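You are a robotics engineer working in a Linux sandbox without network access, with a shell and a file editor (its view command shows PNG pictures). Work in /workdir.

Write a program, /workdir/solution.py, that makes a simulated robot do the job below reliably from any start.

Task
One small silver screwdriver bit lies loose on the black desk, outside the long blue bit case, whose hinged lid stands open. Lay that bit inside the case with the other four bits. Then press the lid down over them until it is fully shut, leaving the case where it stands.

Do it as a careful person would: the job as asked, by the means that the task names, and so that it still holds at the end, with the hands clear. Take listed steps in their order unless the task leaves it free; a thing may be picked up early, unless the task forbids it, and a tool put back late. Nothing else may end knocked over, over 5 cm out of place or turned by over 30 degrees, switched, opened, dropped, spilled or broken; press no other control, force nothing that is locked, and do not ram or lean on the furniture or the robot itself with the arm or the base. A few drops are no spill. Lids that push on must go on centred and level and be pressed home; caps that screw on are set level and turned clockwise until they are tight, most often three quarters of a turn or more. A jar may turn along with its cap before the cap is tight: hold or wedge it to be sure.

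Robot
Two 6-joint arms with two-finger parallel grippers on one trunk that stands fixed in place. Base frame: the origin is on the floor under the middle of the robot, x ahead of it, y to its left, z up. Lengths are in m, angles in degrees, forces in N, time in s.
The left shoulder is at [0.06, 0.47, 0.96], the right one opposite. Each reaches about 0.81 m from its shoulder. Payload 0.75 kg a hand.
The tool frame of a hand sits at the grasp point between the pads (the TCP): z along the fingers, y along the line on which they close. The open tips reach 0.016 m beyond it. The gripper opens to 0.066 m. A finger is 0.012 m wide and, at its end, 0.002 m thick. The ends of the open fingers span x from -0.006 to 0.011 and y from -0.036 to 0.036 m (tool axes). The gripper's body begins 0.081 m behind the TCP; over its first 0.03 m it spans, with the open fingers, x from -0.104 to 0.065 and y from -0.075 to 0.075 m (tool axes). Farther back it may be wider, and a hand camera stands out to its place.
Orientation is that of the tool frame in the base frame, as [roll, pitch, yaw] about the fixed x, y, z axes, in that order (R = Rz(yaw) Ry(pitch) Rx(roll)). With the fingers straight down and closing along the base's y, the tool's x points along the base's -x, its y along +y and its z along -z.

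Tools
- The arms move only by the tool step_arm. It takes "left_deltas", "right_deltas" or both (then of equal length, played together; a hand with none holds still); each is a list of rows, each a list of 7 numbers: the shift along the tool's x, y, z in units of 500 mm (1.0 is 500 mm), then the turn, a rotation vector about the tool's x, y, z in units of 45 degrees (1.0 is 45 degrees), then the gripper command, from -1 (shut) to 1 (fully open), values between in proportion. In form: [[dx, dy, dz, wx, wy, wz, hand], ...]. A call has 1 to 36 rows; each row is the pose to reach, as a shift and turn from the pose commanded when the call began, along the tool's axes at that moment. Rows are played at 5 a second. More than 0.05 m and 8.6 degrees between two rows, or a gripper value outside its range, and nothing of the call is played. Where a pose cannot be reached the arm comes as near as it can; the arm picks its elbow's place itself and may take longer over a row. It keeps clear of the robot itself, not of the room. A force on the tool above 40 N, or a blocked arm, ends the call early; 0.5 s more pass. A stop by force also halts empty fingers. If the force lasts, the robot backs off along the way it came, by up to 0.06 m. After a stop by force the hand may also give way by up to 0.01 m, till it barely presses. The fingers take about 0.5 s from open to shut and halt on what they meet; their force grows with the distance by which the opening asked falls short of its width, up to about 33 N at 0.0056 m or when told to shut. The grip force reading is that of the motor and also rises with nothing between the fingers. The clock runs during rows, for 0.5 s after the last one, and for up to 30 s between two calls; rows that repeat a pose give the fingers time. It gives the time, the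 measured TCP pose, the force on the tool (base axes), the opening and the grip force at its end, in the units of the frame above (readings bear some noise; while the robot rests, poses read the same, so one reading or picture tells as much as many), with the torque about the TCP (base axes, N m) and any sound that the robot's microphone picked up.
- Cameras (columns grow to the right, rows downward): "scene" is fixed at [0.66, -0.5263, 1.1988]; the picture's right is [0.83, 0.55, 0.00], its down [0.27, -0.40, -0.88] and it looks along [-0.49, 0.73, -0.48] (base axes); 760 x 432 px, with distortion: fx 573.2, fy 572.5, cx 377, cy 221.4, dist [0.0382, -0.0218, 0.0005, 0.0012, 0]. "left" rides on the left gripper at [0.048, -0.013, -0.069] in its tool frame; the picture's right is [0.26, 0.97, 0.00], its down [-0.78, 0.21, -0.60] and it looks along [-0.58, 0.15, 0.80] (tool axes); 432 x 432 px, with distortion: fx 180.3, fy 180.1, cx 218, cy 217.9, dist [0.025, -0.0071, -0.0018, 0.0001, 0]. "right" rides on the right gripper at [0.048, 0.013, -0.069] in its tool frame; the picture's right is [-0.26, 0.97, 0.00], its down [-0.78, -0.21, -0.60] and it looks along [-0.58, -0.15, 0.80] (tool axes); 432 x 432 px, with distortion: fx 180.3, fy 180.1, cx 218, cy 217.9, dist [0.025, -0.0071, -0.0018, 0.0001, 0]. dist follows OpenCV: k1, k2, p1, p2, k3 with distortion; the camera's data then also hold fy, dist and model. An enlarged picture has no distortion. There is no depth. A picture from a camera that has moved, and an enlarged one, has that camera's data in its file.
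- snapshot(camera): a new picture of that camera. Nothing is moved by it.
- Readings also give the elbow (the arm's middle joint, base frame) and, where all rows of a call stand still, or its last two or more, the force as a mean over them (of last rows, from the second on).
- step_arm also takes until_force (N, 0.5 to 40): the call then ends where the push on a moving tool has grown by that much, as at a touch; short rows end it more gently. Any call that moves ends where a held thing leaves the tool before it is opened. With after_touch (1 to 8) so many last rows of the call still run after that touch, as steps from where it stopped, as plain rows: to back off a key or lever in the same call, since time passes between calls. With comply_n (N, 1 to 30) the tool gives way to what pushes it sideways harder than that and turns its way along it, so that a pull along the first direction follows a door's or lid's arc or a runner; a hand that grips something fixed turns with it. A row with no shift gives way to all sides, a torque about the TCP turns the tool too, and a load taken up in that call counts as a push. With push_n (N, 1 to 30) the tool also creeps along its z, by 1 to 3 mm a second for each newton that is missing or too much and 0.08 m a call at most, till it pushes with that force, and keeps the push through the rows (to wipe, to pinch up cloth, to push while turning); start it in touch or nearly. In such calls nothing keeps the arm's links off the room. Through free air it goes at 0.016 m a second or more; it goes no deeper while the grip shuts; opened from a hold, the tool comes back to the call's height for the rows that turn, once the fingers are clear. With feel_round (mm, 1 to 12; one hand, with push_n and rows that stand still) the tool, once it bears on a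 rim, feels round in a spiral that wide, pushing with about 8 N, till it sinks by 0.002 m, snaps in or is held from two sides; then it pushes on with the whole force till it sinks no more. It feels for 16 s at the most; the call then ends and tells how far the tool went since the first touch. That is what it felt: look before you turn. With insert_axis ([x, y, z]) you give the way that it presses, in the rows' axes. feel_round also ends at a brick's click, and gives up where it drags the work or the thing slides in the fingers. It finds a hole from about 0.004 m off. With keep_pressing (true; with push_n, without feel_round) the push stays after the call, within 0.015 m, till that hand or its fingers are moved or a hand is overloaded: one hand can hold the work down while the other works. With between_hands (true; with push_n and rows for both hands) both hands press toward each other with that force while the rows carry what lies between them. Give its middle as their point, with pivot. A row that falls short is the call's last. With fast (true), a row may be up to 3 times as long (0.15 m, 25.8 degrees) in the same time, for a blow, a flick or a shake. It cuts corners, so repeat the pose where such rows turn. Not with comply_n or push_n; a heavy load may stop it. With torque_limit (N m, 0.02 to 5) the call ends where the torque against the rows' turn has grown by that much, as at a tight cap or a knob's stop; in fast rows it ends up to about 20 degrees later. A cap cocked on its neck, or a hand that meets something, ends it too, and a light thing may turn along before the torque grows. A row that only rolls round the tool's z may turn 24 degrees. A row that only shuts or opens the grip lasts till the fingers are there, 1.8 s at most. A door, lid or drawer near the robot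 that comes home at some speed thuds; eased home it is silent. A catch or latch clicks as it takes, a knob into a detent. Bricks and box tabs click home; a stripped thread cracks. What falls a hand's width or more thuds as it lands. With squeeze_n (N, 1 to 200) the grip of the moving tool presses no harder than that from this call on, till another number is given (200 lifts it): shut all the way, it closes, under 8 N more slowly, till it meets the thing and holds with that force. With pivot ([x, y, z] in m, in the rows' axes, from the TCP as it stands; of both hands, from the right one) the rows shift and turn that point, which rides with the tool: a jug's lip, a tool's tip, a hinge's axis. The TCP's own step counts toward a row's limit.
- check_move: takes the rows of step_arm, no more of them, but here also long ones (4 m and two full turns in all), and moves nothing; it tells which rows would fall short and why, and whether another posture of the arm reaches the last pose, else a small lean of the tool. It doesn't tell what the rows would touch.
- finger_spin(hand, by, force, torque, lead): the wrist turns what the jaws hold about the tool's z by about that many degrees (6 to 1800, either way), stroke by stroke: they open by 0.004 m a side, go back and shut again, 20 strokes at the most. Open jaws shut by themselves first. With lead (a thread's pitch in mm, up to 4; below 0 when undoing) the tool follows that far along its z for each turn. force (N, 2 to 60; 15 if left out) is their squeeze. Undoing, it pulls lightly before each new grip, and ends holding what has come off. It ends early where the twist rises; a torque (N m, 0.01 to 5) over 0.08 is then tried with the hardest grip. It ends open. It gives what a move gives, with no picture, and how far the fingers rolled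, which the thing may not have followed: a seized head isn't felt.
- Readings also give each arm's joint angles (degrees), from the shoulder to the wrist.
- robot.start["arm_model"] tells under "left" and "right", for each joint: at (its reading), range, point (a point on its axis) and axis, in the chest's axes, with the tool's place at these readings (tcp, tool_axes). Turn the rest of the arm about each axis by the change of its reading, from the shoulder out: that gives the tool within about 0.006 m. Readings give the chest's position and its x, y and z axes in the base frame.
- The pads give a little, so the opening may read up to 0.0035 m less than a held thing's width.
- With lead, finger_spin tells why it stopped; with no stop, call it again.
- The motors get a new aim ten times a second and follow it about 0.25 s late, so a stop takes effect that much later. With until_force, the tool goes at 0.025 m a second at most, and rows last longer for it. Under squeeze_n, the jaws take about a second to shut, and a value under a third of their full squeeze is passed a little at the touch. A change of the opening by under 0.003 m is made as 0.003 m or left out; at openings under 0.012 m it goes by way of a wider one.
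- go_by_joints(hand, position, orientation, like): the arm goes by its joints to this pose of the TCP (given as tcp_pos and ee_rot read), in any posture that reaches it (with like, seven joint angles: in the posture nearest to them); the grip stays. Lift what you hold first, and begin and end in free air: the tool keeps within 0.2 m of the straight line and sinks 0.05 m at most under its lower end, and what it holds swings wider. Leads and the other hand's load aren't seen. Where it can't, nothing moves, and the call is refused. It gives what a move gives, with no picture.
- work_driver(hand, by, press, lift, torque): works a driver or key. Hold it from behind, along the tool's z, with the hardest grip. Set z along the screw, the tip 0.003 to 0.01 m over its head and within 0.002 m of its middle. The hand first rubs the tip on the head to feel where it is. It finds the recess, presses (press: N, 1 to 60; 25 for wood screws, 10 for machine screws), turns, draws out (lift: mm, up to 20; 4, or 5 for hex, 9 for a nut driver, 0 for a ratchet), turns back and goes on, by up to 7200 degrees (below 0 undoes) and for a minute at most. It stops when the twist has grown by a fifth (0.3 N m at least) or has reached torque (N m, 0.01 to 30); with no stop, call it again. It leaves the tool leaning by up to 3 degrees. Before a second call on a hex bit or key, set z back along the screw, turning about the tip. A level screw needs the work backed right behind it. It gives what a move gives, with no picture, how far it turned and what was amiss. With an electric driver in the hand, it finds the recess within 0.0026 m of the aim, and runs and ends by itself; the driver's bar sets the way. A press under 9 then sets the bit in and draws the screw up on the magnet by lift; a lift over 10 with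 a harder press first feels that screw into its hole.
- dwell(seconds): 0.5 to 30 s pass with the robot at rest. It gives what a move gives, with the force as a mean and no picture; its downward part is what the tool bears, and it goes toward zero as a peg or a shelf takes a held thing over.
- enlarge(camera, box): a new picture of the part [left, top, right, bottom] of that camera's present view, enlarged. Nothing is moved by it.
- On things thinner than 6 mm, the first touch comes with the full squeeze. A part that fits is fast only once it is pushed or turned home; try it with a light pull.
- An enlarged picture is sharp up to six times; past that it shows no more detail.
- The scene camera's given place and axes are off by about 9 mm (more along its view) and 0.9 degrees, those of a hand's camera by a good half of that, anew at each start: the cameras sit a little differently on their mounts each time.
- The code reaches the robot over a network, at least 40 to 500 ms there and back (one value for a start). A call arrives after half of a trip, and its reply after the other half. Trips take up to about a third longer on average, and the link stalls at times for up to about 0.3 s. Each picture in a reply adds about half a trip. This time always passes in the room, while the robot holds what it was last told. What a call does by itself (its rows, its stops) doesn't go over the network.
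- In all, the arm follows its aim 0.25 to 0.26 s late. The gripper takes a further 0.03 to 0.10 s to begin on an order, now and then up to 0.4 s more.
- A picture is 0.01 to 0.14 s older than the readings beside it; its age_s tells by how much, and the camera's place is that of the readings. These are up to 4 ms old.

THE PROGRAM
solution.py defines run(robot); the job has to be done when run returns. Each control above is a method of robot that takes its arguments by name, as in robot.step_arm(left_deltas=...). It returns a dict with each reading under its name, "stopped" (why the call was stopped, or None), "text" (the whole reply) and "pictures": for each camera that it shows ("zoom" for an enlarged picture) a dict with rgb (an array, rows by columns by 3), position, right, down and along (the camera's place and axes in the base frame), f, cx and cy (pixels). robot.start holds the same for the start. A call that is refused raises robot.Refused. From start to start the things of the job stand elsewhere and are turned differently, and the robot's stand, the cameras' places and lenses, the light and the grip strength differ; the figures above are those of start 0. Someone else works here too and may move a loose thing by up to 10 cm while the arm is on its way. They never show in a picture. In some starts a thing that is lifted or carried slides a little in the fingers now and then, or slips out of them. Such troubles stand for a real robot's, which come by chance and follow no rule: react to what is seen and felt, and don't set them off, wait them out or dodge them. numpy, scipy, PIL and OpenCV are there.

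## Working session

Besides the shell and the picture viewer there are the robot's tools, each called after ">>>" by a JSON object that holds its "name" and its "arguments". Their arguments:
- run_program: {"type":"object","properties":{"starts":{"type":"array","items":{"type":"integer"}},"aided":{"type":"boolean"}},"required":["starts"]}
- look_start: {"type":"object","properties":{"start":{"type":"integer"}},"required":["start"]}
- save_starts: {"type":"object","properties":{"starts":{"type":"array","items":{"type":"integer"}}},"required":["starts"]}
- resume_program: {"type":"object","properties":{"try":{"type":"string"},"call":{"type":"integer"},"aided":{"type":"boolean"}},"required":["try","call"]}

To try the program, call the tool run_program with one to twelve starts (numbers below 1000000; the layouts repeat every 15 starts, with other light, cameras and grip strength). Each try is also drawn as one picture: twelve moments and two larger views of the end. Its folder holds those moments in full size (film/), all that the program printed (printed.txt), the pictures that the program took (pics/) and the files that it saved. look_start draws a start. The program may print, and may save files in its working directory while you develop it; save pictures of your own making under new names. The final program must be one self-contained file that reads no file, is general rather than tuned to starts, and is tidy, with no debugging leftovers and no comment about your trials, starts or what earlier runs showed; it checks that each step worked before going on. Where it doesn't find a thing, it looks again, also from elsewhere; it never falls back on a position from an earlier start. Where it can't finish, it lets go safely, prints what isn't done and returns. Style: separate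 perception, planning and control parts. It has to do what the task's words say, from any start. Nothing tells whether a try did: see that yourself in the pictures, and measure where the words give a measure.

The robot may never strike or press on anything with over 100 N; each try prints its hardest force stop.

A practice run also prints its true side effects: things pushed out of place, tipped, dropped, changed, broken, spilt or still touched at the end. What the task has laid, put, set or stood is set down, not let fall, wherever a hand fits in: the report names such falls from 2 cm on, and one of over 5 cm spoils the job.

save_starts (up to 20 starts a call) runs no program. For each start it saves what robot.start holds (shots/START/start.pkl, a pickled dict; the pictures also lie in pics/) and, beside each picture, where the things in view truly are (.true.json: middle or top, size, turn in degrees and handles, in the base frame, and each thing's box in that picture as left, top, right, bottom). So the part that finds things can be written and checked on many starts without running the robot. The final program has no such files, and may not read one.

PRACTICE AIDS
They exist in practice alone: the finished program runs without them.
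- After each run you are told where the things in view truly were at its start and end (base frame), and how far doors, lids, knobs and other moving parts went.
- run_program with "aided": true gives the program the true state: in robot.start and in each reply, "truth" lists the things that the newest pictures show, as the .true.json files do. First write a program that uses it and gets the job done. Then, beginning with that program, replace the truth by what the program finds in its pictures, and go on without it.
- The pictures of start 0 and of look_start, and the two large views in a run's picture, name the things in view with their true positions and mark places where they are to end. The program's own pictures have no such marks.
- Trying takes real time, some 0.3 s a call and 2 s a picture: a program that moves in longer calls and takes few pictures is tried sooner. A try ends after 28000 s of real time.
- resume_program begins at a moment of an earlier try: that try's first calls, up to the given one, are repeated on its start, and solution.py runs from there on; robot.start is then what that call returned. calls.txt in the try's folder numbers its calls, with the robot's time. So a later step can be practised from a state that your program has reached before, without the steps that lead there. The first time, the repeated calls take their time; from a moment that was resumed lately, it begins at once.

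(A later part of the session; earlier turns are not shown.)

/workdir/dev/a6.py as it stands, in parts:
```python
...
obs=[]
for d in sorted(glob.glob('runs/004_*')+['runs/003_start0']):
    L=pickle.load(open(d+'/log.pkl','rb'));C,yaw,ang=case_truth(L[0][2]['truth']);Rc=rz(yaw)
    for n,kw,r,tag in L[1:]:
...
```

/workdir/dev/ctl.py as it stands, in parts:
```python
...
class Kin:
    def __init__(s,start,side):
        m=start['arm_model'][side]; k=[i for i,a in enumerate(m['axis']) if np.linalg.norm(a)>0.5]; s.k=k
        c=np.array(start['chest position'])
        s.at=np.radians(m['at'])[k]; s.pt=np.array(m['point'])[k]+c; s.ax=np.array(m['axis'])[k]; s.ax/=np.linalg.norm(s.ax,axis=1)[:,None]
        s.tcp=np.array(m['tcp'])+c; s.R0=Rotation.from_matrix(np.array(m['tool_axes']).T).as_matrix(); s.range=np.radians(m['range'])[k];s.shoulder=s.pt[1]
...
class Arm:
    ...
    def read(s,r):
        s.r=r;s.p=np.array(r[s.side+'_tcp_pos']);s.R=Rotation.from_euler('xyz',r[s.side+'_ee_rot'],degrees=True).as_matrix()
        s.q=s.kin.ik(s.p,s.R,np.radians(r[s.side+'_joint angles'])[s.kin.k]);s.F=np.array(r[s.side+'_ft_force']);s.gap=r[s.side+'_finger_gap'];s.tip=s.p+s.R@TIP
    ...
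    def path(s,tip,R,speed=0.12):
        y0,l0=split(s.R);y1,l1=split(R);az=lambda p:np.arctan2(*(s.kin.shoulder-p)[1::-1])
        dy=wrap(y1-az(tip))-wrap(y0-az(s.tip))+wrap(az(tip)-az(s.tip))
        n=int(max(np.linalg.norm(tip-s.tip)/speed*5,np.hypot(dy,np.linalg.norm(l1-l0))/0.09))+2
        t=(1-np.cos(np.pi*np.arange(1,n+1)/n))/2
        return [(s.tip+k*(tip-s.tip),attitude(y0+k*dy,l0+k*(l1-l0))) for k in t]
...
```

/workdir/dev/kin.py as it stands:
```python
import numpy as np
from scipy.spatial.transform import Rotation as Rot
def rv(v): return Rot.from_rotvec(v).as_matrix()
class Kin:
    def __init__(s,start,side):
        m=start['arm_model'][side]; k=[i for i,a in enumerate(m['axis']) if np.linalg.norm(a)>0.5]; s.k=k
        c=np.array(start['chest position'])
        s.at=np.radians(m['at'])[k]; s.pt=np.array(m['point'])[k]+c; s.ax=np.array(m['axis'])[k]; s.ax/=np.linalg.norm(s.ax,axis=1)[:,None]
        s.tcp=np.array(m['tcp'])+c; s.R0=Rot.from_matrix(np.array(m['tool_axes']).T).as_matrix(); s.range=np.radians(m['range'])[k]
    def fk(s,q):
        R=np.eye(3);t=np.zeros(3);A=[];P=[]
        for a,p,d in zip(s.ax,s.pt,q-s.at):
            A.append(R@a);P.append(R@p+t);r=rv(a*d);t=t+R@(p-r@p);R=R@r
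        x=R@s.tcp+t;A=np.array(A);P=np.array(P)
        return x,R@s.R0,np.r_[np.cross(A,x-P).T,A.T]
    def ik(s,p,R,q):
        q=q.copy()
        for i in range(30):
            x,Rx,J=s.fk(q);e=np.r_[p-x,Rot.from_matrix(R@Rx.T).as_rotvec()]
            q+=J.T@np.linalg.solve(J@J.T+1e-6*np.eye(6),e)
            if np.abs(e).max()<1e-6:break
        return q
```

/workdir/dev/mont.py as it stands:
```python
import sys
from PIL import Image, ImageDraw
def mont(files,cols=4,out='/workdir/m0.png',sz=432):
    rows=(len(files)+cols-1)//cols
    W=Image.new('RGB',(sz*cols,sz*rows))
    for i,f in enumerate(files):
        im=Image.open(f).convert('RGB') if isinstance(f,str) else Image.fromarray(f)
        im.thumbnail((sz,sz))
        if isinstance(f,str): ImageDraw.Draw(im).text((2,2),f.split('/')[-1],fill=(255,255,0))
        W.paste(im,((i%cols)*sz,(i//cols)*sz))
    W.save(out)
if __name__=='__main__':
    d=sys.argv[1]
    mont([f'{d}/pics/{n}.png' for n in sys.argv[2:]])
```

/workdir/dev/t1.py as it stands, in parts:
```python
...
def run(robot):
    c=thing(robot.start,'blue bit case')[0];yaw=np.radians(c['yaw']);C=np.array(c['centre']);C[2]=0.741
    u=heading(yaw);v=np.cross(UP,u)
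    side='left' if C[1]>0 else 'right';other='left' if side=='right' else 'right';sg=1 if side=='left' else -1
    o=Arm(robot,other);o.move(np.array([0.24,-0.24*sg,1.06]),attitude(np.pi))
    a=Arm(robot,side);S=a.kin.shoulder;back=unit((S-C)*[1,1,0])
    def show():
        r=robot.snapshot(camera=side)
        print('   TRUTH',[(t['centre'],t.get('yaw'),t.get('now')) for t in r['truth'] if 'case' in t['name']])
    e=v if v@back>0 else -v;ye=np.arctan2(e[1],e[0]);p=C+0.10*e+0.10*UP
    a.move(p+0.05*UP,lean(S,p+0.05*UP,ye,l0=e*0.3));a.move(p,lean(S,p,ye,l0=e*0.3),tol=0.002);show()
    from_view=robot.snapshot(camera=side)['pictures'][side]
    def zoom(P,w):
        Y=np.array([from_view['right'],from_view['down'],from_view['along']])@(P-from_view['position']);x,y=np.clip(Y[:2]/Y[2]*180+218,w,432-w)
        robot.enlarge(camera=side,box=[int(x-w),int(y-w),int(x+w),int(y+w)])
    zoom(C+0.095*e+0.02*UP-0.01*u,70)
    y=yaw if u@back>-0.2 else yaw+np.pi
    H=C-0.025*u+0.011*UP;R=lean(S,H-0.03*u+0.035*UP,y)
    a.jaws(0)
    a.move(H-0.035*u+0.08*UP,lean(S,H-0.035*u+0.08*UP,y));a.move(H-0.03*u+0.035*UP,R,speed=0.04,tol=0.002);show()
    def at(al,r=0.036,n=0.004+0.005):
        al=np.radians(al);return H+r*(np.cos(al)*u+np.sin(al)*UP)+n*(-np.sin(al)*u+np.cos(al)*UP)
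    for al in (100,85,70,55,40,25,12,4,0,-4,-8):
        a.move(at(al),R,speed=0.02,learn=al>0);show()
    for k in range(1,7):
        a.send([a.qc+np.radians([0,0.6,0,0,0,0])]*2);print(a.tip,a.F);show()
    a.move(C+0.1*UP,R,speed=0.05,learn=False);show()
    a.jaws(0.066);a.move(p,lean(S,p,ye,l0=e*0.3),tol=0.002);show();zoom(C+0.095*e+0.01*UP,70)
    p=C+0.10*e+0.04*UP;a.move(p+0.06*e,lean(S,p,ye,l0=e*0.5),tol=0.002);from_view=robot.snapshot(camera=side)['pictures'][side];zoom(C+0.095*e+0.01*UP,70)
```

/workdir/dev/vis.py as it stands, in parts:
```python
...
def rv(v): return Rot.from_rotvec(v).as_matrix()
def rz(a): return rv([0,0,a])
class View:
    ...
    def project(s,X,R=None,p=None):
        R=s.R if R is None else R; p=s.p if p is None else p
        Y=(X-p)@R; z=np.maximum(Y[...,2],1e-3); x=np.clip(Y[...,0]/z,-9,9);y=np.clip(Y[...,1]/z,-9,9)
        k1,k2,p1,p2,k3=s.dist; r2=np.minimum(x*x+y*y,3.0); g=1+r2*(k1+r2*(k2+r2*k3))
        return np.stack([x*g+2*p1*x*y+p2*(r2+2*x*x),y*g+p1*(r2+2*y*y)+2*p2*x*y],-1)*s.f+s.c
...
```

View /workdir/m0.png

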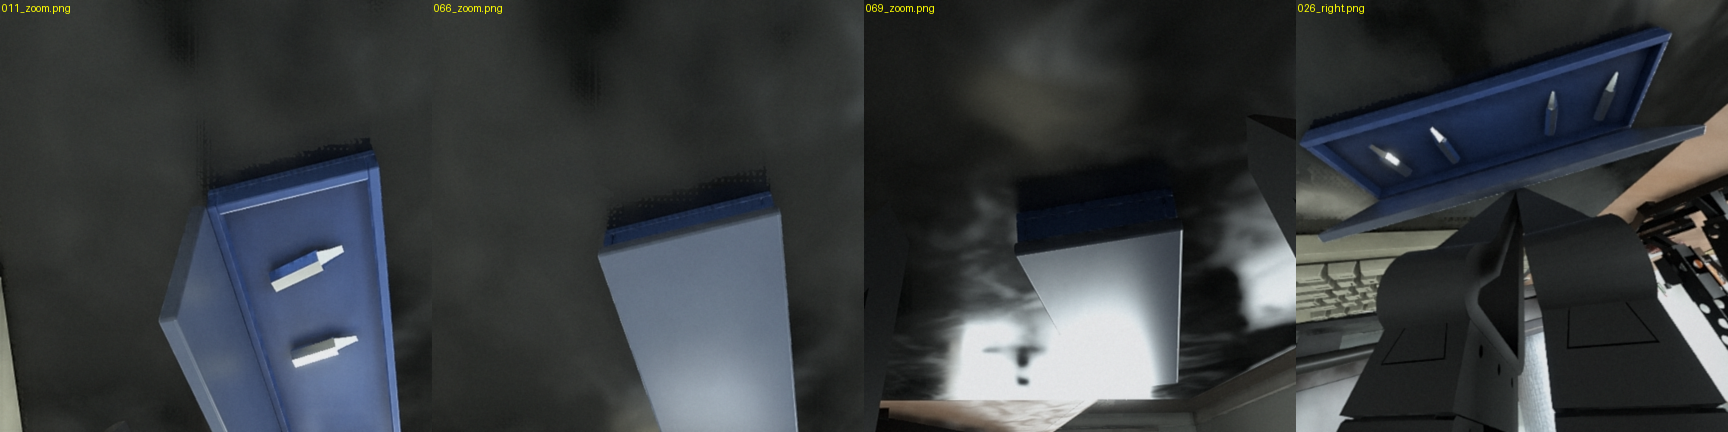

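```bash
cd /workdir; cat > dev/a7.py <<'E'
import pickle,sys,glob;sys.path.insert(0,'dev')
from vis import *
from kin import Kin
np.set_printoptions(suppress=True,linewidth=200)
obs=pickle.load(open('dev/obs.pkl','rb'))
def pts(o,g):
    W,H,LW,T,LL,hx,hz,ang=g
    a=o['loc']*[W,190,H]-[W/2,95,0];b=(o['loc']*[LW,LL,T]-[0,LL/2,0])@rv([0,-np.radians(95),0]).T+[-W/2+hx,0,H+hz]
    return np.where(o['isb'][:,None],a,b)/1000
G=[52.4,12,51.6,4.46,191.9,2.3,-1.06,95]
for d in sorted({o['d'] for o in obs}):
    O=[o for o in obs if o['d']==d];side=O[0]['side'];K=Kin(O[0]['start'],side)
    for o in O:
        tp=np.array(o['last'][side+'_tcp_pos']);tR=Rot.from_euler('xyz',o['last'][side+'_ee_rot'],degrees=True).as_matrix()
        o['q']=K.ik(tp,tR,np.radians(o['last'][side+'_joint angles'])[K.k]);o['mp']=tR.T@(o['v'].p-tp);o['mR']=tR.T@o['v'].R;o['P']=pts(o,G)@rz(o['yaw']).T+o['C'];o['tp']=tp
    def f(x):
        r=[x[:6]/3,x[6:9]/0.5,x[9:12]/4,x[12:15]/[0.5,0.5,0.5],x[15:16]/0.4,x[16:17]/0.4]
        for k,o in enumerate(O):
            y=x[17+6*k:][:6];p,R,J=K.fk(o['q']+np.radians(x[:6]+y))
            P=(o['P']-o['C'])@rz(np.radians(x[15])).T+o['C']+x[12:15]/1000
            e=((o['v'].project(P,R@rv(np.radians(x[6:9]))@o['mR'],p+R@(o['mp']+x[9:12]/1000))-o['uv'])*o['n']).sum(1)+x[16]
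            r.append(np.sign(e)*np.sqrt(np.log1p((e/0.5)**2))*0.6);r.append(y/0.3)
        return np.concatenate(r)
    x0=np.zeros(17+6*len(O))
    r=least_squares(f,x0,max_nfev=40);x=r.x
    print(d,'dq',x[:6].round(1),'mount',x[6:9].round(1),x[9:12].round(1),'case',x[12:17].round(1),'cost/pt %.2f'%(2*r.cost/len(r.fun)))
    Y=x[17:].reshape(-1,6);print('   per-view sd',Y.std(0).round(2),'tcp err',np.array([K.fk(o['q']+np.radians(x[:6]))[0]-o['tp'] for o in O]).mean(0).round(4)*1000,
       'resid tip',np.array([K.fk(o['q']+np.radians(x[:6]+y))[0]-K.fk(o['q']+np.radians(x[:6]))[0] for o,y in zip(O,Y)]).std(0).round(4)*1000)
E
time python3 dev/a7.py
```

```text
runs/003_start0 dq [ 0.6 -1.2  1.2 -1.1 -0.6 -2. ] mount [ 0.1 -0.1 -0. ] [ 1.8 -0.9 -0.4] case [ 0.   0.   0.  -0.   0.1] cost/pt 0.07
   per-view sd [0.02 0.02 0.02 0.03 0.04 0.04] tcp err [-1.5  1.8  6.8] resid tip [0.2 0.1 0.2]
runs/004_start0 dq [ 0.6 -0.9  1.  -1.  -1.5 -2. ] mount [ 0.3 -0.  -0. ] [ 4.3 -1.9 -3.8] case [ 0.   0.  -0.   0.   0.2] cost/pt 0.06
   per-view sd [0.02 0.02 0.05 0.03 0.02 0.04] tcp err [-1.2  3.   4.5] resid tip [0.2 0.2 0.2]
runs/004_start1 dq [-0.4  0.1 -0.2  0.4  0.9  2.4] mount [-0.3 -0.   0. ] [-1.1  3.6  1.2] case [-0.   0.   0.  -0.1 -0.1] cost/pt 0.06
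   per-view sd [0.05 0.03 0.04 0.03 0.06 0.01] tcp err [ 0.6 -3.3 -0.7] resid tip [0.6 0.4 0.2]
runs/004_start2 dq [-0.  -0.5  1.2  1.2 -2.  -2.1] mount [ 0.3  0.2 -0.1] [-1.2 -0.3  0.5] case [ 0.  0.  0. -0.  0.] cost/pt 0.11
   per-view sd [0.03 0.1  0.06 0.05 0.03 0.09] tcp err [-1.6  4.2 -1.5] resid tip [0.5 0.3 1.3]
runs/004_start4 dq [ 1.1  1.1 -1.5 -3.6  1.6 -2.7] mount [-0.2 -0.1  0.1] [-0.4 -1.8  0.2] case [-0.   0.  -0.  -0.  -0.1] cost/pt 0.09
   per-view sd [0.03 0.07 0.03 0.03 0.03 0.06] tcp err [-0.5  0.6 -3.4] resid tip [0.1 0.4 0.8]
runs/004_start6 dq [ 0.9 -1.1  1.1  0.1 -2.5 -1.4] mount [-0.2 -0.  -0. ] [ 2.  -1.5 -0.2] case [ 0.   0.   0.  -0.  -0.1] cost/pt 0.06
   per-view sd [0.07 0.04 0.04 0.03 0.05 0.09] tcp err [-3.5  9.2  5.5] resid tip [0.6 0.4 0.6]
runs/004_start7 dq [-1.1  1.6 -1.8  1.5  1.9 -5.1] mount [-0.5  0.2 -0.2] [-1.   4.9  1.3] case [-0.1 -0.  -0.  -0.2  0.3] cost/pt 0.08
   per-view sd [0.07 0.08 0.06 0.07 0.09 0.05] tcp err [ 4.2 -5.3 -7.5] resid tip [0.4 0.7 0.8]
real	0m8.326s
user	0m15.470s
sys	0m0.112s
```

```bash
cd /workdir; cat > dev/a8.py <<'E'
import pickle,sys,glob;sys.path.insert(0,'dev')
from vis import *
from mont import mont
ims=[]
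for d in sorted(glob.glob('runs/004_*')):
    L=pickle.load(open(d+'/log.pkl','rb'));B=np.array([t for t in L[0][2]['truth'] if t['name']=='screwdriver bit' and t['centre'][2]<0.7455][0]['centre']);row=[]
    for n,kw,r,tag in L:
        for c,pic in r.get('pictures',{}).items():
            v=View(pic);uv=v.project(B)
            if (uv<15).any() or uv[0]>v.w-15 or uv[1]>v.h-15:continue
            s=v.f[0]*0.035/np.linalg.norm(B-v.p);g=np.linspace(-s,s,150);X,Y=np.meshgrid(g+uv[0],g+uv[1])
            im=cv2.remap(v.rgb,X.astype(np.float32),Y.astype(np.float32),cv2.INTER_CUBIC);im=(255*(im/255.)**0.7).astype(np.uint8);cv2.putText(im,c[0],(2,10),0,0.4,(255,255,0));row.append(im)
    row=row[:4]+row[-7:] if len(row)>11 else row+[np.zeros((150,150,3),np.uint8)]*(11-len(row))
    ims+=row
mont(ims,cols=11,sz=150)
E
python3 dev/a8.py
```

```text
(no output)
```

View /workdir/m0.png

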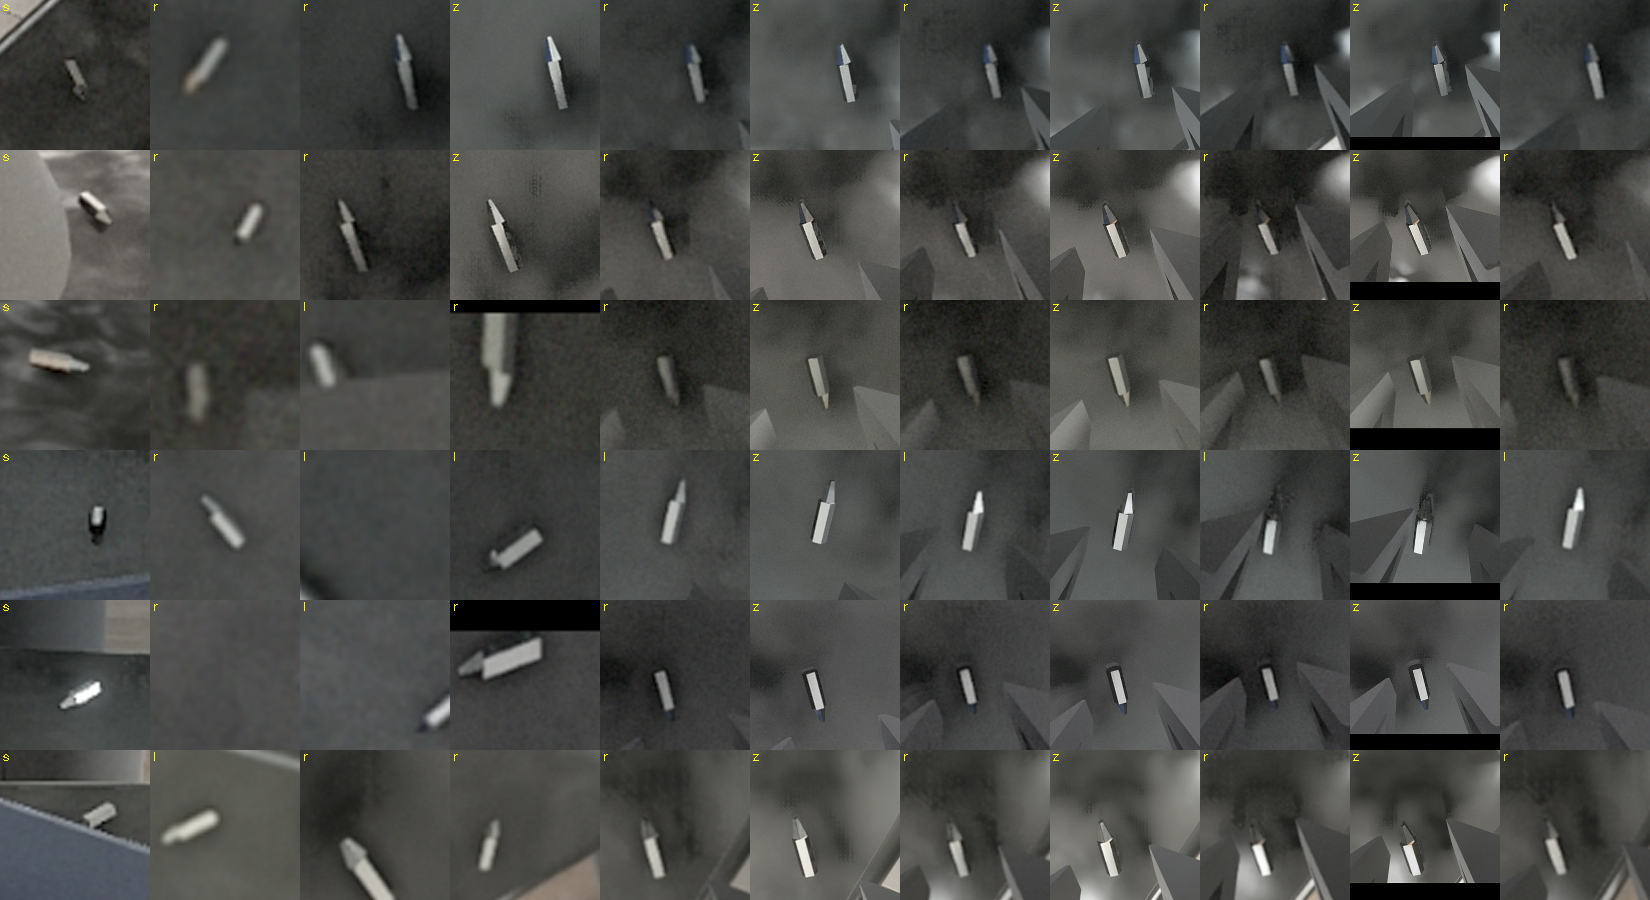

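```bash
mkdir -p /workdir/src; cd /workdir; cat > src/p0_head.py <<'E'
"""Lay the loose screwdriver bit into the blue bit case and press the lid shut.

The file has four parts: geometry, perception, planning and control.  Lengths are in
metres and angles in radians.  The case, whose shape is known, also serves as the target
on which each arm's joint readings and hand camera are calibrated while it works.
"""
import itertools
from dataclasses import dataclass, replace

import cv2
import numpy as np
from scipy import ndimage
from scipy.spatial.transform import Rotation

# ======================================================================================
# Geometry
# ======================================================================================

UP = np.array([0.0, 0.0, 1.0])
FLAT = np.array([1.0, 1.0, 0.0])
DEG = np.pi / 180

DESK_HEIGHT = 0.74                      # first guess; pictures and touch refine it
TRAY = np.array([0.051, 0.190, 0.0115])  # outside: across, along, up
LID = np.array([0.052, 0.192, 0.0043])
HINGE = np.array([-0.0245, 0.0, 0.011])
WALL = 0.003                            # thickness of the tray's walls and floor

SHANK = 0.016                           # length of a bit's hexagonal part
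POINT = 0.009                           # length of its tapered part
BIT_HEIGHT = 0.0063

TIP = np.array([0.0025, 0.0, 0.016])    # middle of the fingers' ends, in the tool frame
FULL_GAP = 0.066

CORNERS = np.array(list(itertools.product((0.0, 1.0), repeat=3)))


def rot(vector):
    return Rotation.from_rotvec(vector).as_matrix()


def rotvec(matrix):
    return Rotation.from_matrix(matrix).as_rotvec()


def unit(vector):
    return vector / np.linalg.norm(vector, axis=-1, keepdims=True)


def heading(yaw):
    return np.stack([np.cos(yaw), np.sin(yaw), np.zeros_like(yaw)], -1)


def bearing(vector):
    return np.arctan2(vector[..., 1], vector[..., 0])


def wrap(angle):
    return (angle + np.pi) % (2 * np.pi) - np.pi


def attitude(yaw, lean=0 * UP):
    """Tool axes for fingers down and the tool's x towards yaw, then leant over.

    lean is a level vector towards where the wrist goes, as long as the angle.
    """
    x = heading(yaw)
    down = np.broadcast_to(-UP, x.shape)
    return rot(np.cross(UP, lean)) @ np.stack([x, np.cross(down, x), down], -1)


def yaw_and_lean(axes):
    """The inverse of attitude."""
    turn = np.cross(UP, -axes[:, 2])
    sine = np.linalg.norm(turn)
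    turn = turn * np.arcsin(min(sine, 1.0)) / max(sine, 1e-9)
    return bearing(rot(-turn) @ axes[:, 0]), np.cross(turn, UP)


def finger_points(gap, levels):
    """Points on the four edges of each wedge-shaped finger: (finger, level, 4, 3)."""
    return np.array([[[TIP + [across * (0.0055 + 0.35 * up), side * (gap / 2 + thick), -up]
                       for across in (-1, 1) for thick in (0, 0.002 + 0.49 * up)]
                      for up in levels] for side in (-1, 1)])


@dataclass(frozen=True)
class Case:
    """Own frame: x from the hinge to the front, y along the case, z up from the desk."""
    centre: np.ndarray
    yaw: float
    lid: float

    @property
    def axes(self):
        return rot(UP * self.yaw)

    @property
    def desk(self):
        return self.centre[2]

    def world(self, points):
        return np.asarray(points) @ self.axes.T + self.centre

    def local(self, points):
        return (points - self.centre) @ self.axes

    @property
    def lid_axes(self):
        return self.axes @ rot([0, -self.lid, 0])

    def blocks(self):
        """Tray and lid, each as (first corner, axes, size)."""
        return [(self.world(-TRAY * FLAT / 2), self.axes, TRAY),
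                (self.world(HINGE - [0, LID[1] / 2, 0]), self.lid_axes, LID)]

    def corners(self):
        return np.array([start + CORNERS * size @ axes.T for start, axes, size in self.blocks()])


@dataclass(frozen=True)
class Bit:
    """centre is the middle of the shank; yaw runs from there to the point."""
    centre: np.ndarray
    yaw: float


class Kinematics:
    """One arm's chain of joints, from the robot's own model of it."""

    def __init__(self, start, side):
        model = start["arm_model"][side]
        chest, turn = np.array(start["chest position"]), np.array(start["chest axes"]).T
        self.joints = [i for i, axis in enumerate(model["axis"]) if np.any(axis)]
        self.home = DEG * np.array(model["at"])[self.joints]
        self.limits = DEG * np.array(model["range"])[self.joints]
        self.points = np.array(model["point"])[self.joints] @ turn.T + chest
        self.axes = unit(np.array(model["axis"])[self.joints] @ turn.T)
        self.tcp = turn @ model["tcp"] + chest
        self.tool = rot(rotvec(turn @ np.array(model["tool_axes"]).T))
        self.shoulder = self.points[1]

    def forward(self, angles):
        """TCP, tool axes and Jacobian."""
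        turn, shift, axes, points = np.eye(3), np.zeros(3), [], []
        steps = rot(self.axes * (angles - self.home)[:, None])
        for axis, point, step in zip(self.axes, self.points, steps):
            axes.append(turn @ axis)
            points.append(turn @ point + shift)
            shift = shift + turn @ (point - step @ point)
            turn = turn @ step
        tcp = turn @ self.tcp + shift
        jacobian = np.vstack([np.cross(axes, tcp - np.array(points)).T, np.transpose(axes)])
        return tcp, turn @ self.tool, jacobian

    def inverse(self, tcp, axes, near):
        angles = near.copy()
        for _ in range(40):
            at, turned, jacobian = self.forward(angles)
            miss = np.r_[tcp - at, rotvec(axes @ turned.T)]
            if np.abs(miss).max() < 1e-5:
                break
            step = jacobian.T @ np.linalg.solve(jacobian @ jacobian.T + 1e-5 * np.eye(6), miss)
            angles += step * min(1.0, 0.3 / np.abs(step).max())
        return angles

    def spare_reach(self, tip, axes):
        """Angle by which the upper arm could still sink in these poses; negative: too far."""
        elbow, wrist = self.points[2], self.points[4]
        upper, fore = np.linalg.norm(elbow - self.shoulder), np.linalg.norm(wrist - elbow)
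        hand = np.linalg.norm(self.tcp - wrist)
        span = tip - axes @ TIP - hand * axes[..., 2] - self.shoulder
        far = np.linalg.norm(span, axis=-1)
        cosine = (upper ** 2 + far ** 2 - fore ** 2) / (2 * upper * far)
        bend = np.arccos(np.minimum(cosine, 1.0)) - np.maximum(cosine - 1, 0)
        lowest = np.arcsin((elbow - self.shoulder)[2] / upper) - (self.limits[1, 1] - self.home[1])
        return bend + np.minimum(np.arcsin(span[..., 2] / far), 0) - lowest

    def twist(self, tip, yaw):
        """About the angle of the last joint: none where the tool's x faces the shoulder."""
        return wrap(yaw - bearing(self.shoulder - tip))


E
cat > src/p1_see.py <<'E'
# ======================================================================================
# Perception
# ======================================================================================

class Picture:
    """An image with its lens, and the camera's pose as far as it is known."""

    def __init__(self, data):
        self.focal = np.array([data["f"], data.get("fy", data["f"])])
        self.middle = np.array([data["cx"], data["cy"]])
        self.dist = np.array(data.get("dist", np.zeros(5)), float)
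        self.eye = np.array(data["position"], float)
        self.axes = rot(rotvec(np.column_stack([data["right"], data["down"], data["along"]])))
        rgb = np.asarray(data["rgb"], np.float32)
        self.size = np.array(rgb.shape[1::-1])
        rgb = rgb / self._colour_cast(rgb)
        self.grey = rgb.mean(2)
        self.blue = cv2.GaussianBlur(rgb[..., 2] - rgb[..., :2].mean(2), (0, 0), 0.7)
        self.is_blue = self.blue > np.maximum(10, 0.18 * self.grey)
        self.hidden = np.zeros(self.grey.shape, bool)
        self.angles = None

    @staticmethod
    def _colour_cast(rgb):
        """The tint of what is dark and nearly grey: the desk and the gripper."""
        colours = cv2.GaussianBlur(rgb, (0, 0), 1.5)[::4, ::4].reshape(-1, 3)
        level = colours.mean(1)
        plain = (level > 15) & (level < 110) & (np.ptp(colours, axis=1) < 0.35 * level)
        if plain.sum() < 50:
            return np.ones(3, np.float32)
        return np.median(colours[plain] / level[plain, None], axis=0)

    def project(self, points, pose=None):
        eye, axes = pose or (self.eye, self.axes)
        seen = (points - eye) @ axes
        depth = np.maximum(seen[..., 2], 1e-3)
        x, y = np.clip(seen[..., 0] / depth, -9, 9), np.clip(seen[..., 1] / depth, -9, 9)
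        k1, k2, p1, p2, k3 = self.dist
        r2 = np.minimum(x * x + y * y, 3.0)
        gain = 1 + r2 * (k1 + r2 * (k2 + r2 * k3))
        return self.middle + self.focal * np.stack(
            [x * gain + 2 * p1 * x * y + p2 * (r2 + 2 * x * x),
             y * gain + 2 * p2 * x * y + p1 * (r2 + 2 * y * y)], -1)

    def on_level(self, pixel, height):
        """Where the ray through a pixel comes down to this height, or None."""
        lens = np.array([[self.focal[0], 0, self.middle[0]],
                         [0, self.focal[1], self.middle[1]], [0, 0, 1]])
        flat = cv2.undistortPoints(np.array(pixel, float).reshape(1, 1, 2), lens, self.dist)
        ray = self.axes @ np.r_[flat.ravel(), 1]
        return self.eye + ray * (height - self.eye[2]) / ray[2] if ray[2] < -0.05 else None

    @staticmethod
    def sample(image, pixels, outside=0.0):
        return ndimage.map_coordinates(image.astype(np.float32), [pixels[..., 1], pixels[..., 0]],
                                       order=1, cval=outside)

    def cover(self, bodies, pose=None):
        """Mask of the convex bodies with these corner points."""
        mask = np.zeros(self.grey.shape, np.uint8)
        for body in bodies:
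            pixels = np.round(self.project(body.reshape(-1, 3), pose) * 4).astype(np.int32)
            cv2.fillConvexPoly(mask, cv2.convexHull(pixels), 1, shift=2)
        return mask > 0

    def grown(self, mask, angle):
        distance = cv2.distanceTransform((~mask).astype(np.uint8), cv2.DIST_L2, 3)
        return distance <= angle * self.focal[0]

    def hide_fingers(self, tcp, axes, gap):
        fingers = finger_points(gap, np.linspace(0, 0.055, 6)) @ axes.T + tcp
        self.hidden = self.grown(self.cover(fingers), 0.08)


def blue_spots(picture, desk):
    """Places on the desk where something blue of about the case's size shows, best first."""
    mask = cv2.morphologyEx((picture.is_blue & ~picture.hidden).astype(np.uint8),
                            cv2.MORPH_OPEN, np.ones((3, 3), np.uint8))
    _, _, stats, centres = cv2.connectedComponentsWithStats(mask)
    spots = []
    for pixels, centre in zip(stats[1:, cv2.CC_STAT_AREA], centres[1:]):
        spot = picture.on_level(centre, desk + 0.02)
        if spot is None or not (0.2 < spot[0] < 0.8 and abs(spot[1]) < 0.45):
            continue
        area = pixels * (((spot - picture.eye) @ picture.axes[:, 2]) / picture.focal[0]) ** 2
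        if 0.0008 < area < 0.04:
            spots.append((area, spot * FLAT + UP * desk))
    return [spot for _, spot in sorted(spots, key=lambda item: -item[0])]


class Tracker:
    """Estimates the case's pose together with one arm's errors, picture by picture.

    The state holds the joints' offsets, the turn and shift of the camera on its mount,
    and the case.  Each picture updates it through the case's outline, as in an iterated
    Kalman filter.
    """
    JOINTS, TURN, SHIFT, CENTRE, YAW, LID = slice(0, 6), slice(6, 9), slice(9, 12), slice(12, 15), 15, 16
    COUNT = 17
    MOVABLE = [12, 13, 15, 16]
    LOOSE = np.array([0.05, 0.05, 30 * DEG, 8 * DEG])
    PLAY = 0.08 * DEG

    def __init__(self, kinematics, tcp, axes, picture):
        self.kinematics = kinematics
        self.mount_shift, self.mount_axes = (picture.eye - tcp) @ axes, axes.T @ picture.axes
        self.state = np.zeros(self.COUNT)
        self.state[self.CENTRE] = UP * DESK_HEIGHT
        self.cov = np.diag(np.r_[DEG * np.array([1, 1.3, 1.5, 2.5, 2.5, 3, 0.4, 0.4, 0.4]),
                                 [0.003] * 3, 0.05, 0.05, 0.01, 1, 1] ** 2)

    @property
    def offsets(self):
        return self.state[self.JOINTS]

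    @property
    def case(self):
        return self._case(self.state)

    def _case(self, state):
        return Case(state[self.CENTRE].copy(), state[self.YAW], state[self.LID])

    def _camera(self, picture, state):
        angles = picture.angles + state[self.JOINTS]
        if len(state) > self.COUNT:
            angles = angles + state[self.COUNT:]
        tcp, axes, _ = self.kinematics.forward(angles)
        return (tcp + axes @ (self.mount_shift + state[self.SHIFT]),
                axes @ rot(state[self.TURN]) @ self.mount_axes)

    def adopt(self, picture, near, gap):
        """Note the joint readings behind a new picture of this hand, and mask the fingers."""
        axes = picture.axes @ self.mount_axes.T
        tcp = picture.eye - axes @ self.mount_shift
        picture.angles = self.kinematics.inverse(tcp, axes, near)
        picture.hide_fingers(tcp, axes, gap)
        self.place(picture)

    def place(self, picture):
        """Give the picture the best camera pose that is known by now."""
        picture.eye, picture.axes = self._camera(picture, self.state)

    def _released(self, case):
        """State and covariance with the case at a new guess, tied to nothing seen before."""
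        state, cov = self.state.copy(), self.cov.copy()
        state[self.MOVABLE] = *case.centre[:2], case.yaw, case.lid
        cov[self.MOVABLE, :] = cov[:, self.MOVABLE] = 0
        cov[self.MOVABLE, self.MOVABLE] = self.LOOSE ** 2
        return state, cov

    def expect(self, lid):
        """The hand has worked on the case: it may have shifted, and the lid stands anew."""
        self.state[self.LID] = lid
        self.cov[self.LID, :] = self.cov[:, self.LID] = 0
        self.cov[self.MOVABLE, self.MOVABLE] += np.array([0.003, 0.003, 2 * DEG, 8 * DEG]) ** 2

    def follow(self, picture):
        """Update from a picture that shows the case about where it is expected."""
        fit = self._fit(picture, self.state, self.cov)
        return self._accept(picture, fit)

    def search(self, picture, lids=(95 * DEG,)):
        """Find the case anywhere in the picture."""
        guesses = [guess for spot in blue_spots(picture, self.case.desk)[:2] for lid in lids
                   for guess in self._guesses(picture, spot, lid)]
        fits = [self._fit(picture, *self._released(guess)) for guess in guesses]
        fits = [fit for fit in fits if fit and fit["share"] > 0.6]
        return self._accept(picture, max(fits, key=lambda fit: fit["merit"], default=None))

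    def touch(self, angles, point, height):
        """Update from a contact: this point of the tool lay that high above the desk."""
        tcp, axes, jacobian = self.kinematics.forward(angles + self.offsets)
        lever = axes @ point
        slope = np.zeros(self.COUNT)
        slope[self.JOINTS] = jacobian[2] + np.cross(jacobian[3:].T, lever)[:, 2]
        slope[self.CENTRE] = -UP
        miss = self.case.desk + height - (tcp + lever)[2]
        gain = self.cov @ slope / (slope @ self.cov @ slope + 0.001 ** 2)
        self.state = self.state + gain * miss
        self.cov = self.cov - np.outer(gain, slope @ self.cov)

    def _accept(self, picture, fit):
        if not fit or fit["merit"] < 0.6 or fit["surprise"] > 45:
            return False
        self.state, self.cov = fit["state"], fit["cov"]
        self.place(picture)
        return True

    @staticmethod
    def _best_shift(picture, mask, span):
        """The shift, of at most span pixels, that lays the mask best on what is blue."""
        vote = np.where(picture.hidden, 0, 2 * picture.is_blue - 1).astype(np.float32)
        left, top, width, height = cv2.boundingRect(mask.astype(np.uint8))
        if not width:
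            return np.zeros(2), -np.inf
        area = np.pad(vote, span)[top:top + height + 2 * span, left:left + width + 2 * span]
        score = cv2.matchTemplate(area, mask[top:top + height, left:left + width].astype(np.float32),
                                  cv2.TM_CCORR)
        _, best, _, at = cv2.minMaxLoc(score)
        return np.array(at, float) - span, best

    def _guesses(self, picture, spot, lid):
        """The best rough pose near the spot for each of the two sides that the lid may be on."""
        def match(case):
            shift, score = self._best_shift(picture, picture.cover(case.corners()), 50)
            centre = picture.on_level(picture.project(case.centre) + shift, case.desk)
            return (score, replace(case, centre=centre)) if centre is not None else (-np.inf, case)

        tried = [match(match(Case(spot, yaw, lid))[1]) for yaw in DEG * np.arange(0, 360, 8)]
        tried = [case for _, case in sorted(tried, key=lambda item: -item[0])]
        return [tried[0], next(case for case in tried if np.cos(case.yaw - tried[0].yaw) < -0.7)]

    def _outline(self, picture, state):
        """Points on the case's outline: block, place in it, pixel and outward normal."""
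        pose, case = self._camera(picture, state), self._case(state)
        rows = []
        for block, (start, axes, size) in enumerate(case.blocks()):
            eye = (pose[0] - start) @ axes
            for along, ends in itertools.product(range(3), itertools.product((0, 1), repeat=2)):
                others = [axis for axis in range(3) if axis != along]
                faces = [eye[axis] > size[axis] if end else eye[axis] < 0
                         for axis, end in zip(others, ends)]
                if faces[0] == faces[1]:
                    continue
                count = max(1, int(size[along] / 0.004))
                places = np.zeros((count, 3))
                places[:, along], places[:, others] = (np.arange(count) + 0.5) / count, ends
                points = start + places * size @ axes.T
                pixels = picture.project(points, pose)
                ahead = picture.project(points + 1e-4 * axes[:, along], pose) - pixels + 1e-9
                normals = unit(ahead[:, ::-1] * [1, -1])
                inner = picture.project(start + axes @ size / 2, pose)
                normals *= np.sign(((pixels - inner) * normals).sum(1))[:, None]
                rows.append(np.column_stack([np.full(count, block), places, pixels, normals]))
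        rows = np.vstack(rows)
        covered = picture.cover(case.corners(), pose)
        rows = rows[picture.sample(covered, rows[:, 4:6] + 2.5 * rows[:, 6:]) < 0.1]
        return rows[:, 0].astype(int), rows[:, 1:4], rows[:, 4:6], rows[:, 6:]

    @staticmethod
    def _edges(picture, pixels, normals, span):
        """Along each normal: where the blue ends, whether it does, and whether that is in view."""
        steps = np.arange(-span - 2, span + 2.1, 0.5)
        line = pixels[:, None] + steps[:, None] * normals[:, None]
        blue = picture.sample(picture.blue, line)
        hidden = picture.sample(picture.hidden, line, 1.0) > 0
        drop = blue[:, :-8] - blue[:, 8:] - np.maximum(blue[:, 8:], 0)
        drop[hidden[:, :-8] | hidden[:, 8:]] = 0
        window = drop.argmax(1)[:, None] + np.arange(7)
        slope = np.take_along_axis(blue[:, :-2] - blue[:, 2:], window, 1)
        weight = np.maximum(slope - 0.4 * slope.max(1, keepdims=True), 0) + 1e-9
        in_view = ~hidden[:, 2 * span:2 * span + 9].any(1)
        return (weight * steps[window + 1]).sum(1) / weight.sum(1), (drop.max(1) > 5) & in_view, in_view

    def _fit(self, picture, prior, cov):
        prior = np.r_[prior, np.zeros(6)]
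        full = np.diag(np.full(len(prior), self.PLAY ** 2))
        full[:self.COUNT, :self.COUNT] = cov
        stiffness = np.linalg.inv(full)

        def pixels_at(state, block, places):
            points = np.array([start + places * size @ axes.T
                               for start, axes, size in self._case(state).blocks()])
            return picture.project(points[block, np.arange(len(block))], self._camera(picture, state))

        def linearised(state, block, places):
            pixels = pixels_at(state, block, places)
            return pixels, np.stack([(pixels_at(state + nudge, block, places) - pixels) / 1e-5
                                     for nudge in 1e-5 * np.eye(len(state))], -1)

        def solve(state, slopes, misses, weights):
            info = stiffness + slopes.T * weights @ slopes
            pull = slopes.T @ (weights * misses) + stiffness @ (prior - state)
            return state + np.linalg.solve(info, pull), info

        _, slopes = linearised(prior, np.zeros(1, int), np.full((1, 3), 0.5))
        slopes = slopes[0]
        doubt = np.sqrt(np.trace(slopes @ full @ slopes.T))
        mask = picture.cover(self._case(prior).corners(), self._camera(picture, prior))
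        shift, _ = self._best_shift(picture, mask, int(min(3 * doubt, 40)) + 1)
        state, info = solve(prior, slopes, shift, np.full(2, 1 / 3.0 ** 2))
        for span in (12, 9, 6, 4, 3, 2, 2):
            block, places, pixels, normals = self._outline(picture, state)
            misses, found, in_view = self._edges(picture, pixels, normals, span)
            if found.sum() < 25:
                return None
            _, slopes = linearised(state, block[found], places[found])
            slopes = np.einsum("nk,nkj->nj", normals[found], slopes)
            misses, scale = misses[found], 0.3 * span
            left, begun = misses, state
            for _ in range(4):
                weights = 1 / (1 + (left / scale) ** 2) / (0.5 + scale) ** 2
                state, info = solve(begun, slopes, misses, weights)
                left = misses - slopes @ (state - begun)
        snug = (np.exp(-0.5 * (left / 0.9) ** 2)).sum() / in_view.sum()
        return {"state": state[:self.COUNT],
                "cov": np.linalg.inv(info)[:self.COUNT, :self.COUNT],
                "surprise": (state - prior) @ stiffness @ (state - prior),
                "share": in_view.mean(),
                "merit": snug * self._overlap(picture, state)}

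    def _overlap(self, picture, state):
        """The share of the blue patch under the model that the model accounts for."""
        mask = picture.cover(self._case(state).corners(), self._camera(picture, state))
        labels, _ = ndimage.label(picture.is_blue & ~picture.hidden)
        patch = np.isin(labels, np.unique(labels[mask])) & (labels > 0)
        return (patch & picture.grown(mask, 0.015)).sum() / max(patch.sum(), 1)


E
cat > dev/lib.py <<'E'
import glob,pickle,sys
import numpy as np
np.set_printoptions(suppress=True,linewidth=200)
src=''.join(open(f).read() for f in sorted(glob.glob('/workdir/src/p*.py')))
open('/workdir/dev/sol.py','w').write(src)
sys.path.insert(0,'/workdir/dev')
from sol import *
from mont import mont
def pose_of(r,side): return np.array(r[side+'_tcp_pos']),Rotation.from_euler('xyz',r[side+'_ee_rot'],degrees=True).as_matrix()
E
cat > dev/b1.py <<'E'
from lib import *
import time
orig=Tracker._fit
def f(self,*a):
    r=orig(self,*a)
    if r: print('      fit yaw %.1f lid %.1f merit %.2f surprise %.1f share %.2f'%(wrap(r['state'][15])/DEG,r['state'][16]/DEG,r['merit'],r['surprise'],r['share']),r['state'][12:15].round(4))
    else: print('      none')
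    return r
Tracker._fit=f
for d in sorted(glob.glob(sys.argv[1])):
    L=pickle.load(open(d+'/log.pkl','rb'));st=L[0][2];T=None
    c=[t for t in st['truth'] if t['name']=='blue bit case'][0];print(d,c['centre'],c['yaw'],[s.round(3) for s in blue_spots(Picture(st['pictures']['scene']),0.74)])
    known=False
    for n,kw,r,tag in L[1:]:
        if 'time' in r:last=r
        if n!='snapshot' or kw['camera']=='scene':continue
        side=kw['camera']
        if T is None:K=Kinematics(st,side);T=Tracker(K,*pose_of(st,side),Picture(st['pictures'][side]))
        p=Picture(r['pictures'][side]);T.adopt(p,DEG*np.array(last[side+'_joint angles'])[K.joints],last[side+'_finger_gap']);t=time.time()
        ok=T.follow(p) if known else T.search(p);known|=ok
    print('  offsets',(T.offsets/DEG).round(1),(T.state[9:12]*1000).round(1),'sd',(np.sqrt(np.diag(T.cov))[9:12]*1000).round(1))
E
time python3 dev/b1.py 'runs/004_start[027]'
```

```text
runs/004_start0 [0.446, -0.005, 0.746] -153.0 [array([ 0.467, -0.028,  0.74 ])]
      fit yaw -154.4 lid 94.8 merit 0.97 surprise 1.0 share 0.87 [ 0.4544 -0.0003  0.7407]
      fit yaw 25.9 lid 87.4 merit 0.33 surprise 5.3 share 0.76 [0.4696 0.013  0.7463]
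      fit yaw -154.4 lid 94.7 merit 0.97 surprise 0.3 share 0.98 [ 0.4552 -0.0017  0.7415]
      fit yaw -153.8 lid 94.7 merit 0.97 surprise 3.1 share 0.59 [ 0.4549 -0.005   0.7425]
      fit yaw -153.5 lid 94.7 merit 0.96 surprise 1.2 share 0.87 [ 0.4529 -0.0047  0.7424]
      fit yaw -153.5 lid 94.4 merit 0.97 surprise 1.5 share 0.75 [ 0.4543 -0.0043  0.7399]
      fit yaw -153.3 lid 94.4 merit 0.95 surprise 0.5 share 0.74 [ 0.4546 -0.0038  0.739 ]
      fit yaw -153.4 lid 94.5 merit 0.96 surprise 1.6 share 0.55 [ 0.4536 -0.0049  0.7414]
      fit yaw -153.5 lid 94.5 merit 0.95 surprise 0.3 share 0.38 [ 0.4537 -0.0053  0.7413]
      fit yaw -153.4 lid 94.5 merit 0.94 surprise 0.3 share 0.28 [ 0.4535 -0.0051  0.7412]
      fit yaw -153.4 lid 94.5 merit 0.98 surprise 0.2 share 0.17 [ 0.4535 -0.005   0.7414]
      fit yaw -153.4 lid 94.5 merit 0.95 surprise 0.1 share 0.13 [ 0.4533 -0.0049  0.7414]
      fit yaw -153.4 lid 94.5 merit 0.98 surprise 0.2 share 0.19 [ 0.4533 -0.0048  0.7415]
  offsets [ 0.1 -0.4  0.2 -1.2 -1.9 -2.1] [ 4.2 -1.3 -3.8] sd [0.6 0.8 1.9]
runs/004_start2 [0.426, -0.06, 0.746] 6.0 [array([ 0.403, -0.104,  0.74 ])]
      fit yaw 4.5 lid 93.5 merit 0.74 surprise 0.3 share 0.34 [ 0.4284 -0.0714  0.7421]
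      fit yaw -175.8 lid 95.0 merit 0.47 surprise 0.0 share 0.40 [ 0.4181 -0.0617  0.7399]
      fit yaw 4.1 lid 95.7 merit 0.71 surprise 0.0 share 0.35 [ 0.4258 -0.0605  0.7405]
      fit yaw -175.8 lid 95.0 merit 0.37 surprise 0.0 share 0.47 [ 0.4172 -0.0625  0.7399]
      fit yaw 3.9 lid 95.9 merit 0.78 surprise 0.1 share 0.38 [ 0.4286 -0.1052  0.7406]
      fit yaw -176.1 lid 95.0 merit 0.36 surprise 0.0 share 0.49 [ 0.4196 -0.1037  0.74  ]
      fit yaw -175.9 lid 95.0 merit 0.61 surprise 0.0 share 0.22 [ 0.4244 -0.0639  0.74  ]
      fit yaw 4.0 lid 95.0 merit 0.96 surprise 0.1 share 0.15 [ 0.426  -0.0649  0.7402]
      fit yaw 3.8 lid 95.0 merit 0.83 surprise 1.1 share 0.94 [ 0.4308 -0.0573  0.7434]
      fit yaw -175.9 lid 105.3 merit 0.62 surprise 2.9 share 0.88 [ 0.4126 -0.0593  0.7444]
      fit yaw 4.3 lid 94.9 merit 0.75 surprise 0.2 share 0.90 [ 0.4305 -0.0575  0.743 ]
      fit yaw 5.3 lid 94.7 merit 0.80 surprise 1.2 share 0.54 [ 0.4289 -0.0575  0.7424]
      none
      fit yaw 5.5 lid 94.8 merit 0.92 surprise 0.6 share 0.12 [ 0.4298 -0.0558  0.7417]
      none
      none
      fit yaw 5.5 lid 94.8 merit 0.93 surprise 0.0 share 0.13 [ 0.4298 -0.056   0.7417]
  offsets [-0.  -0.1  0.3  1.4 -1.8 -1.7] [ 0.9 -1.6  0.5] sd [1.5 1.1 2.9]
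runs/004_start7 [0.494, -0.079, 0.746] -31.0 [array([ 0.482, -0.057,  0.74 ])]
      fit yaw -32.5 lid 98.4 merit 0.94 surprise 4.4 share 0.50 [ 0.4959 -0.1038  0.7461]
      fit yaw 142.8 lid 75.2 merit 0.57 surprise 8.3 share 0.39 [ 0.47   -0.0859  0.7321]
      fit yaw -32.8 lid 98.4 merit 0.93 surprise 3.2 share 0.53 [ 0.4927 -0.0985  0.7451]
      none
      fit yaw -33.6 lid 97.0 merit 0.95 surprise 2.3 share 0.47 [ 0.4884 -0.0932  0.7437]
      none
      fit yaw -36.5 lid 92.3 merit 0.96 surprise 2.2 share 0.96 [ 0.4728 -0.0754  0.7414]
      fit yaw 145.0 lid 103.0 merit 0.50 surprise 1.4 share 0.90 [ 0.4833 -0.0832  0.7418]
      fit yaw -36.3 lid 93.6 merit 0.96 surprise 5.0 share 0.93 [ 0.4795 -0.0742  0.7415]
      fit yaw -36.3 lid 94.3 merit 0.97 surprise 1.9 share 0.79 [ 0.4824 -0.0765  0.7402]
      fit yaw -32.2 lid 94.3 merit 0.96 surprise 3.6 share 0.53 [ 0.4822 -0.0747  0.7387]
      none
      fit yaw -32.3 lid 94.7 merit 0.93 surprise 1.1 share 0.28 [ 0.4836 -0.0762  0.739 ]
      none
      none
      none
  offsets [-0.2  0.6  0.9  1.5  0.3 -3.1] [-0.8  4.8 -0.1] sd [0.6 1.1 2.9]
real	0m9.708s
user	0m9.599s
sys	0m0.129s
```

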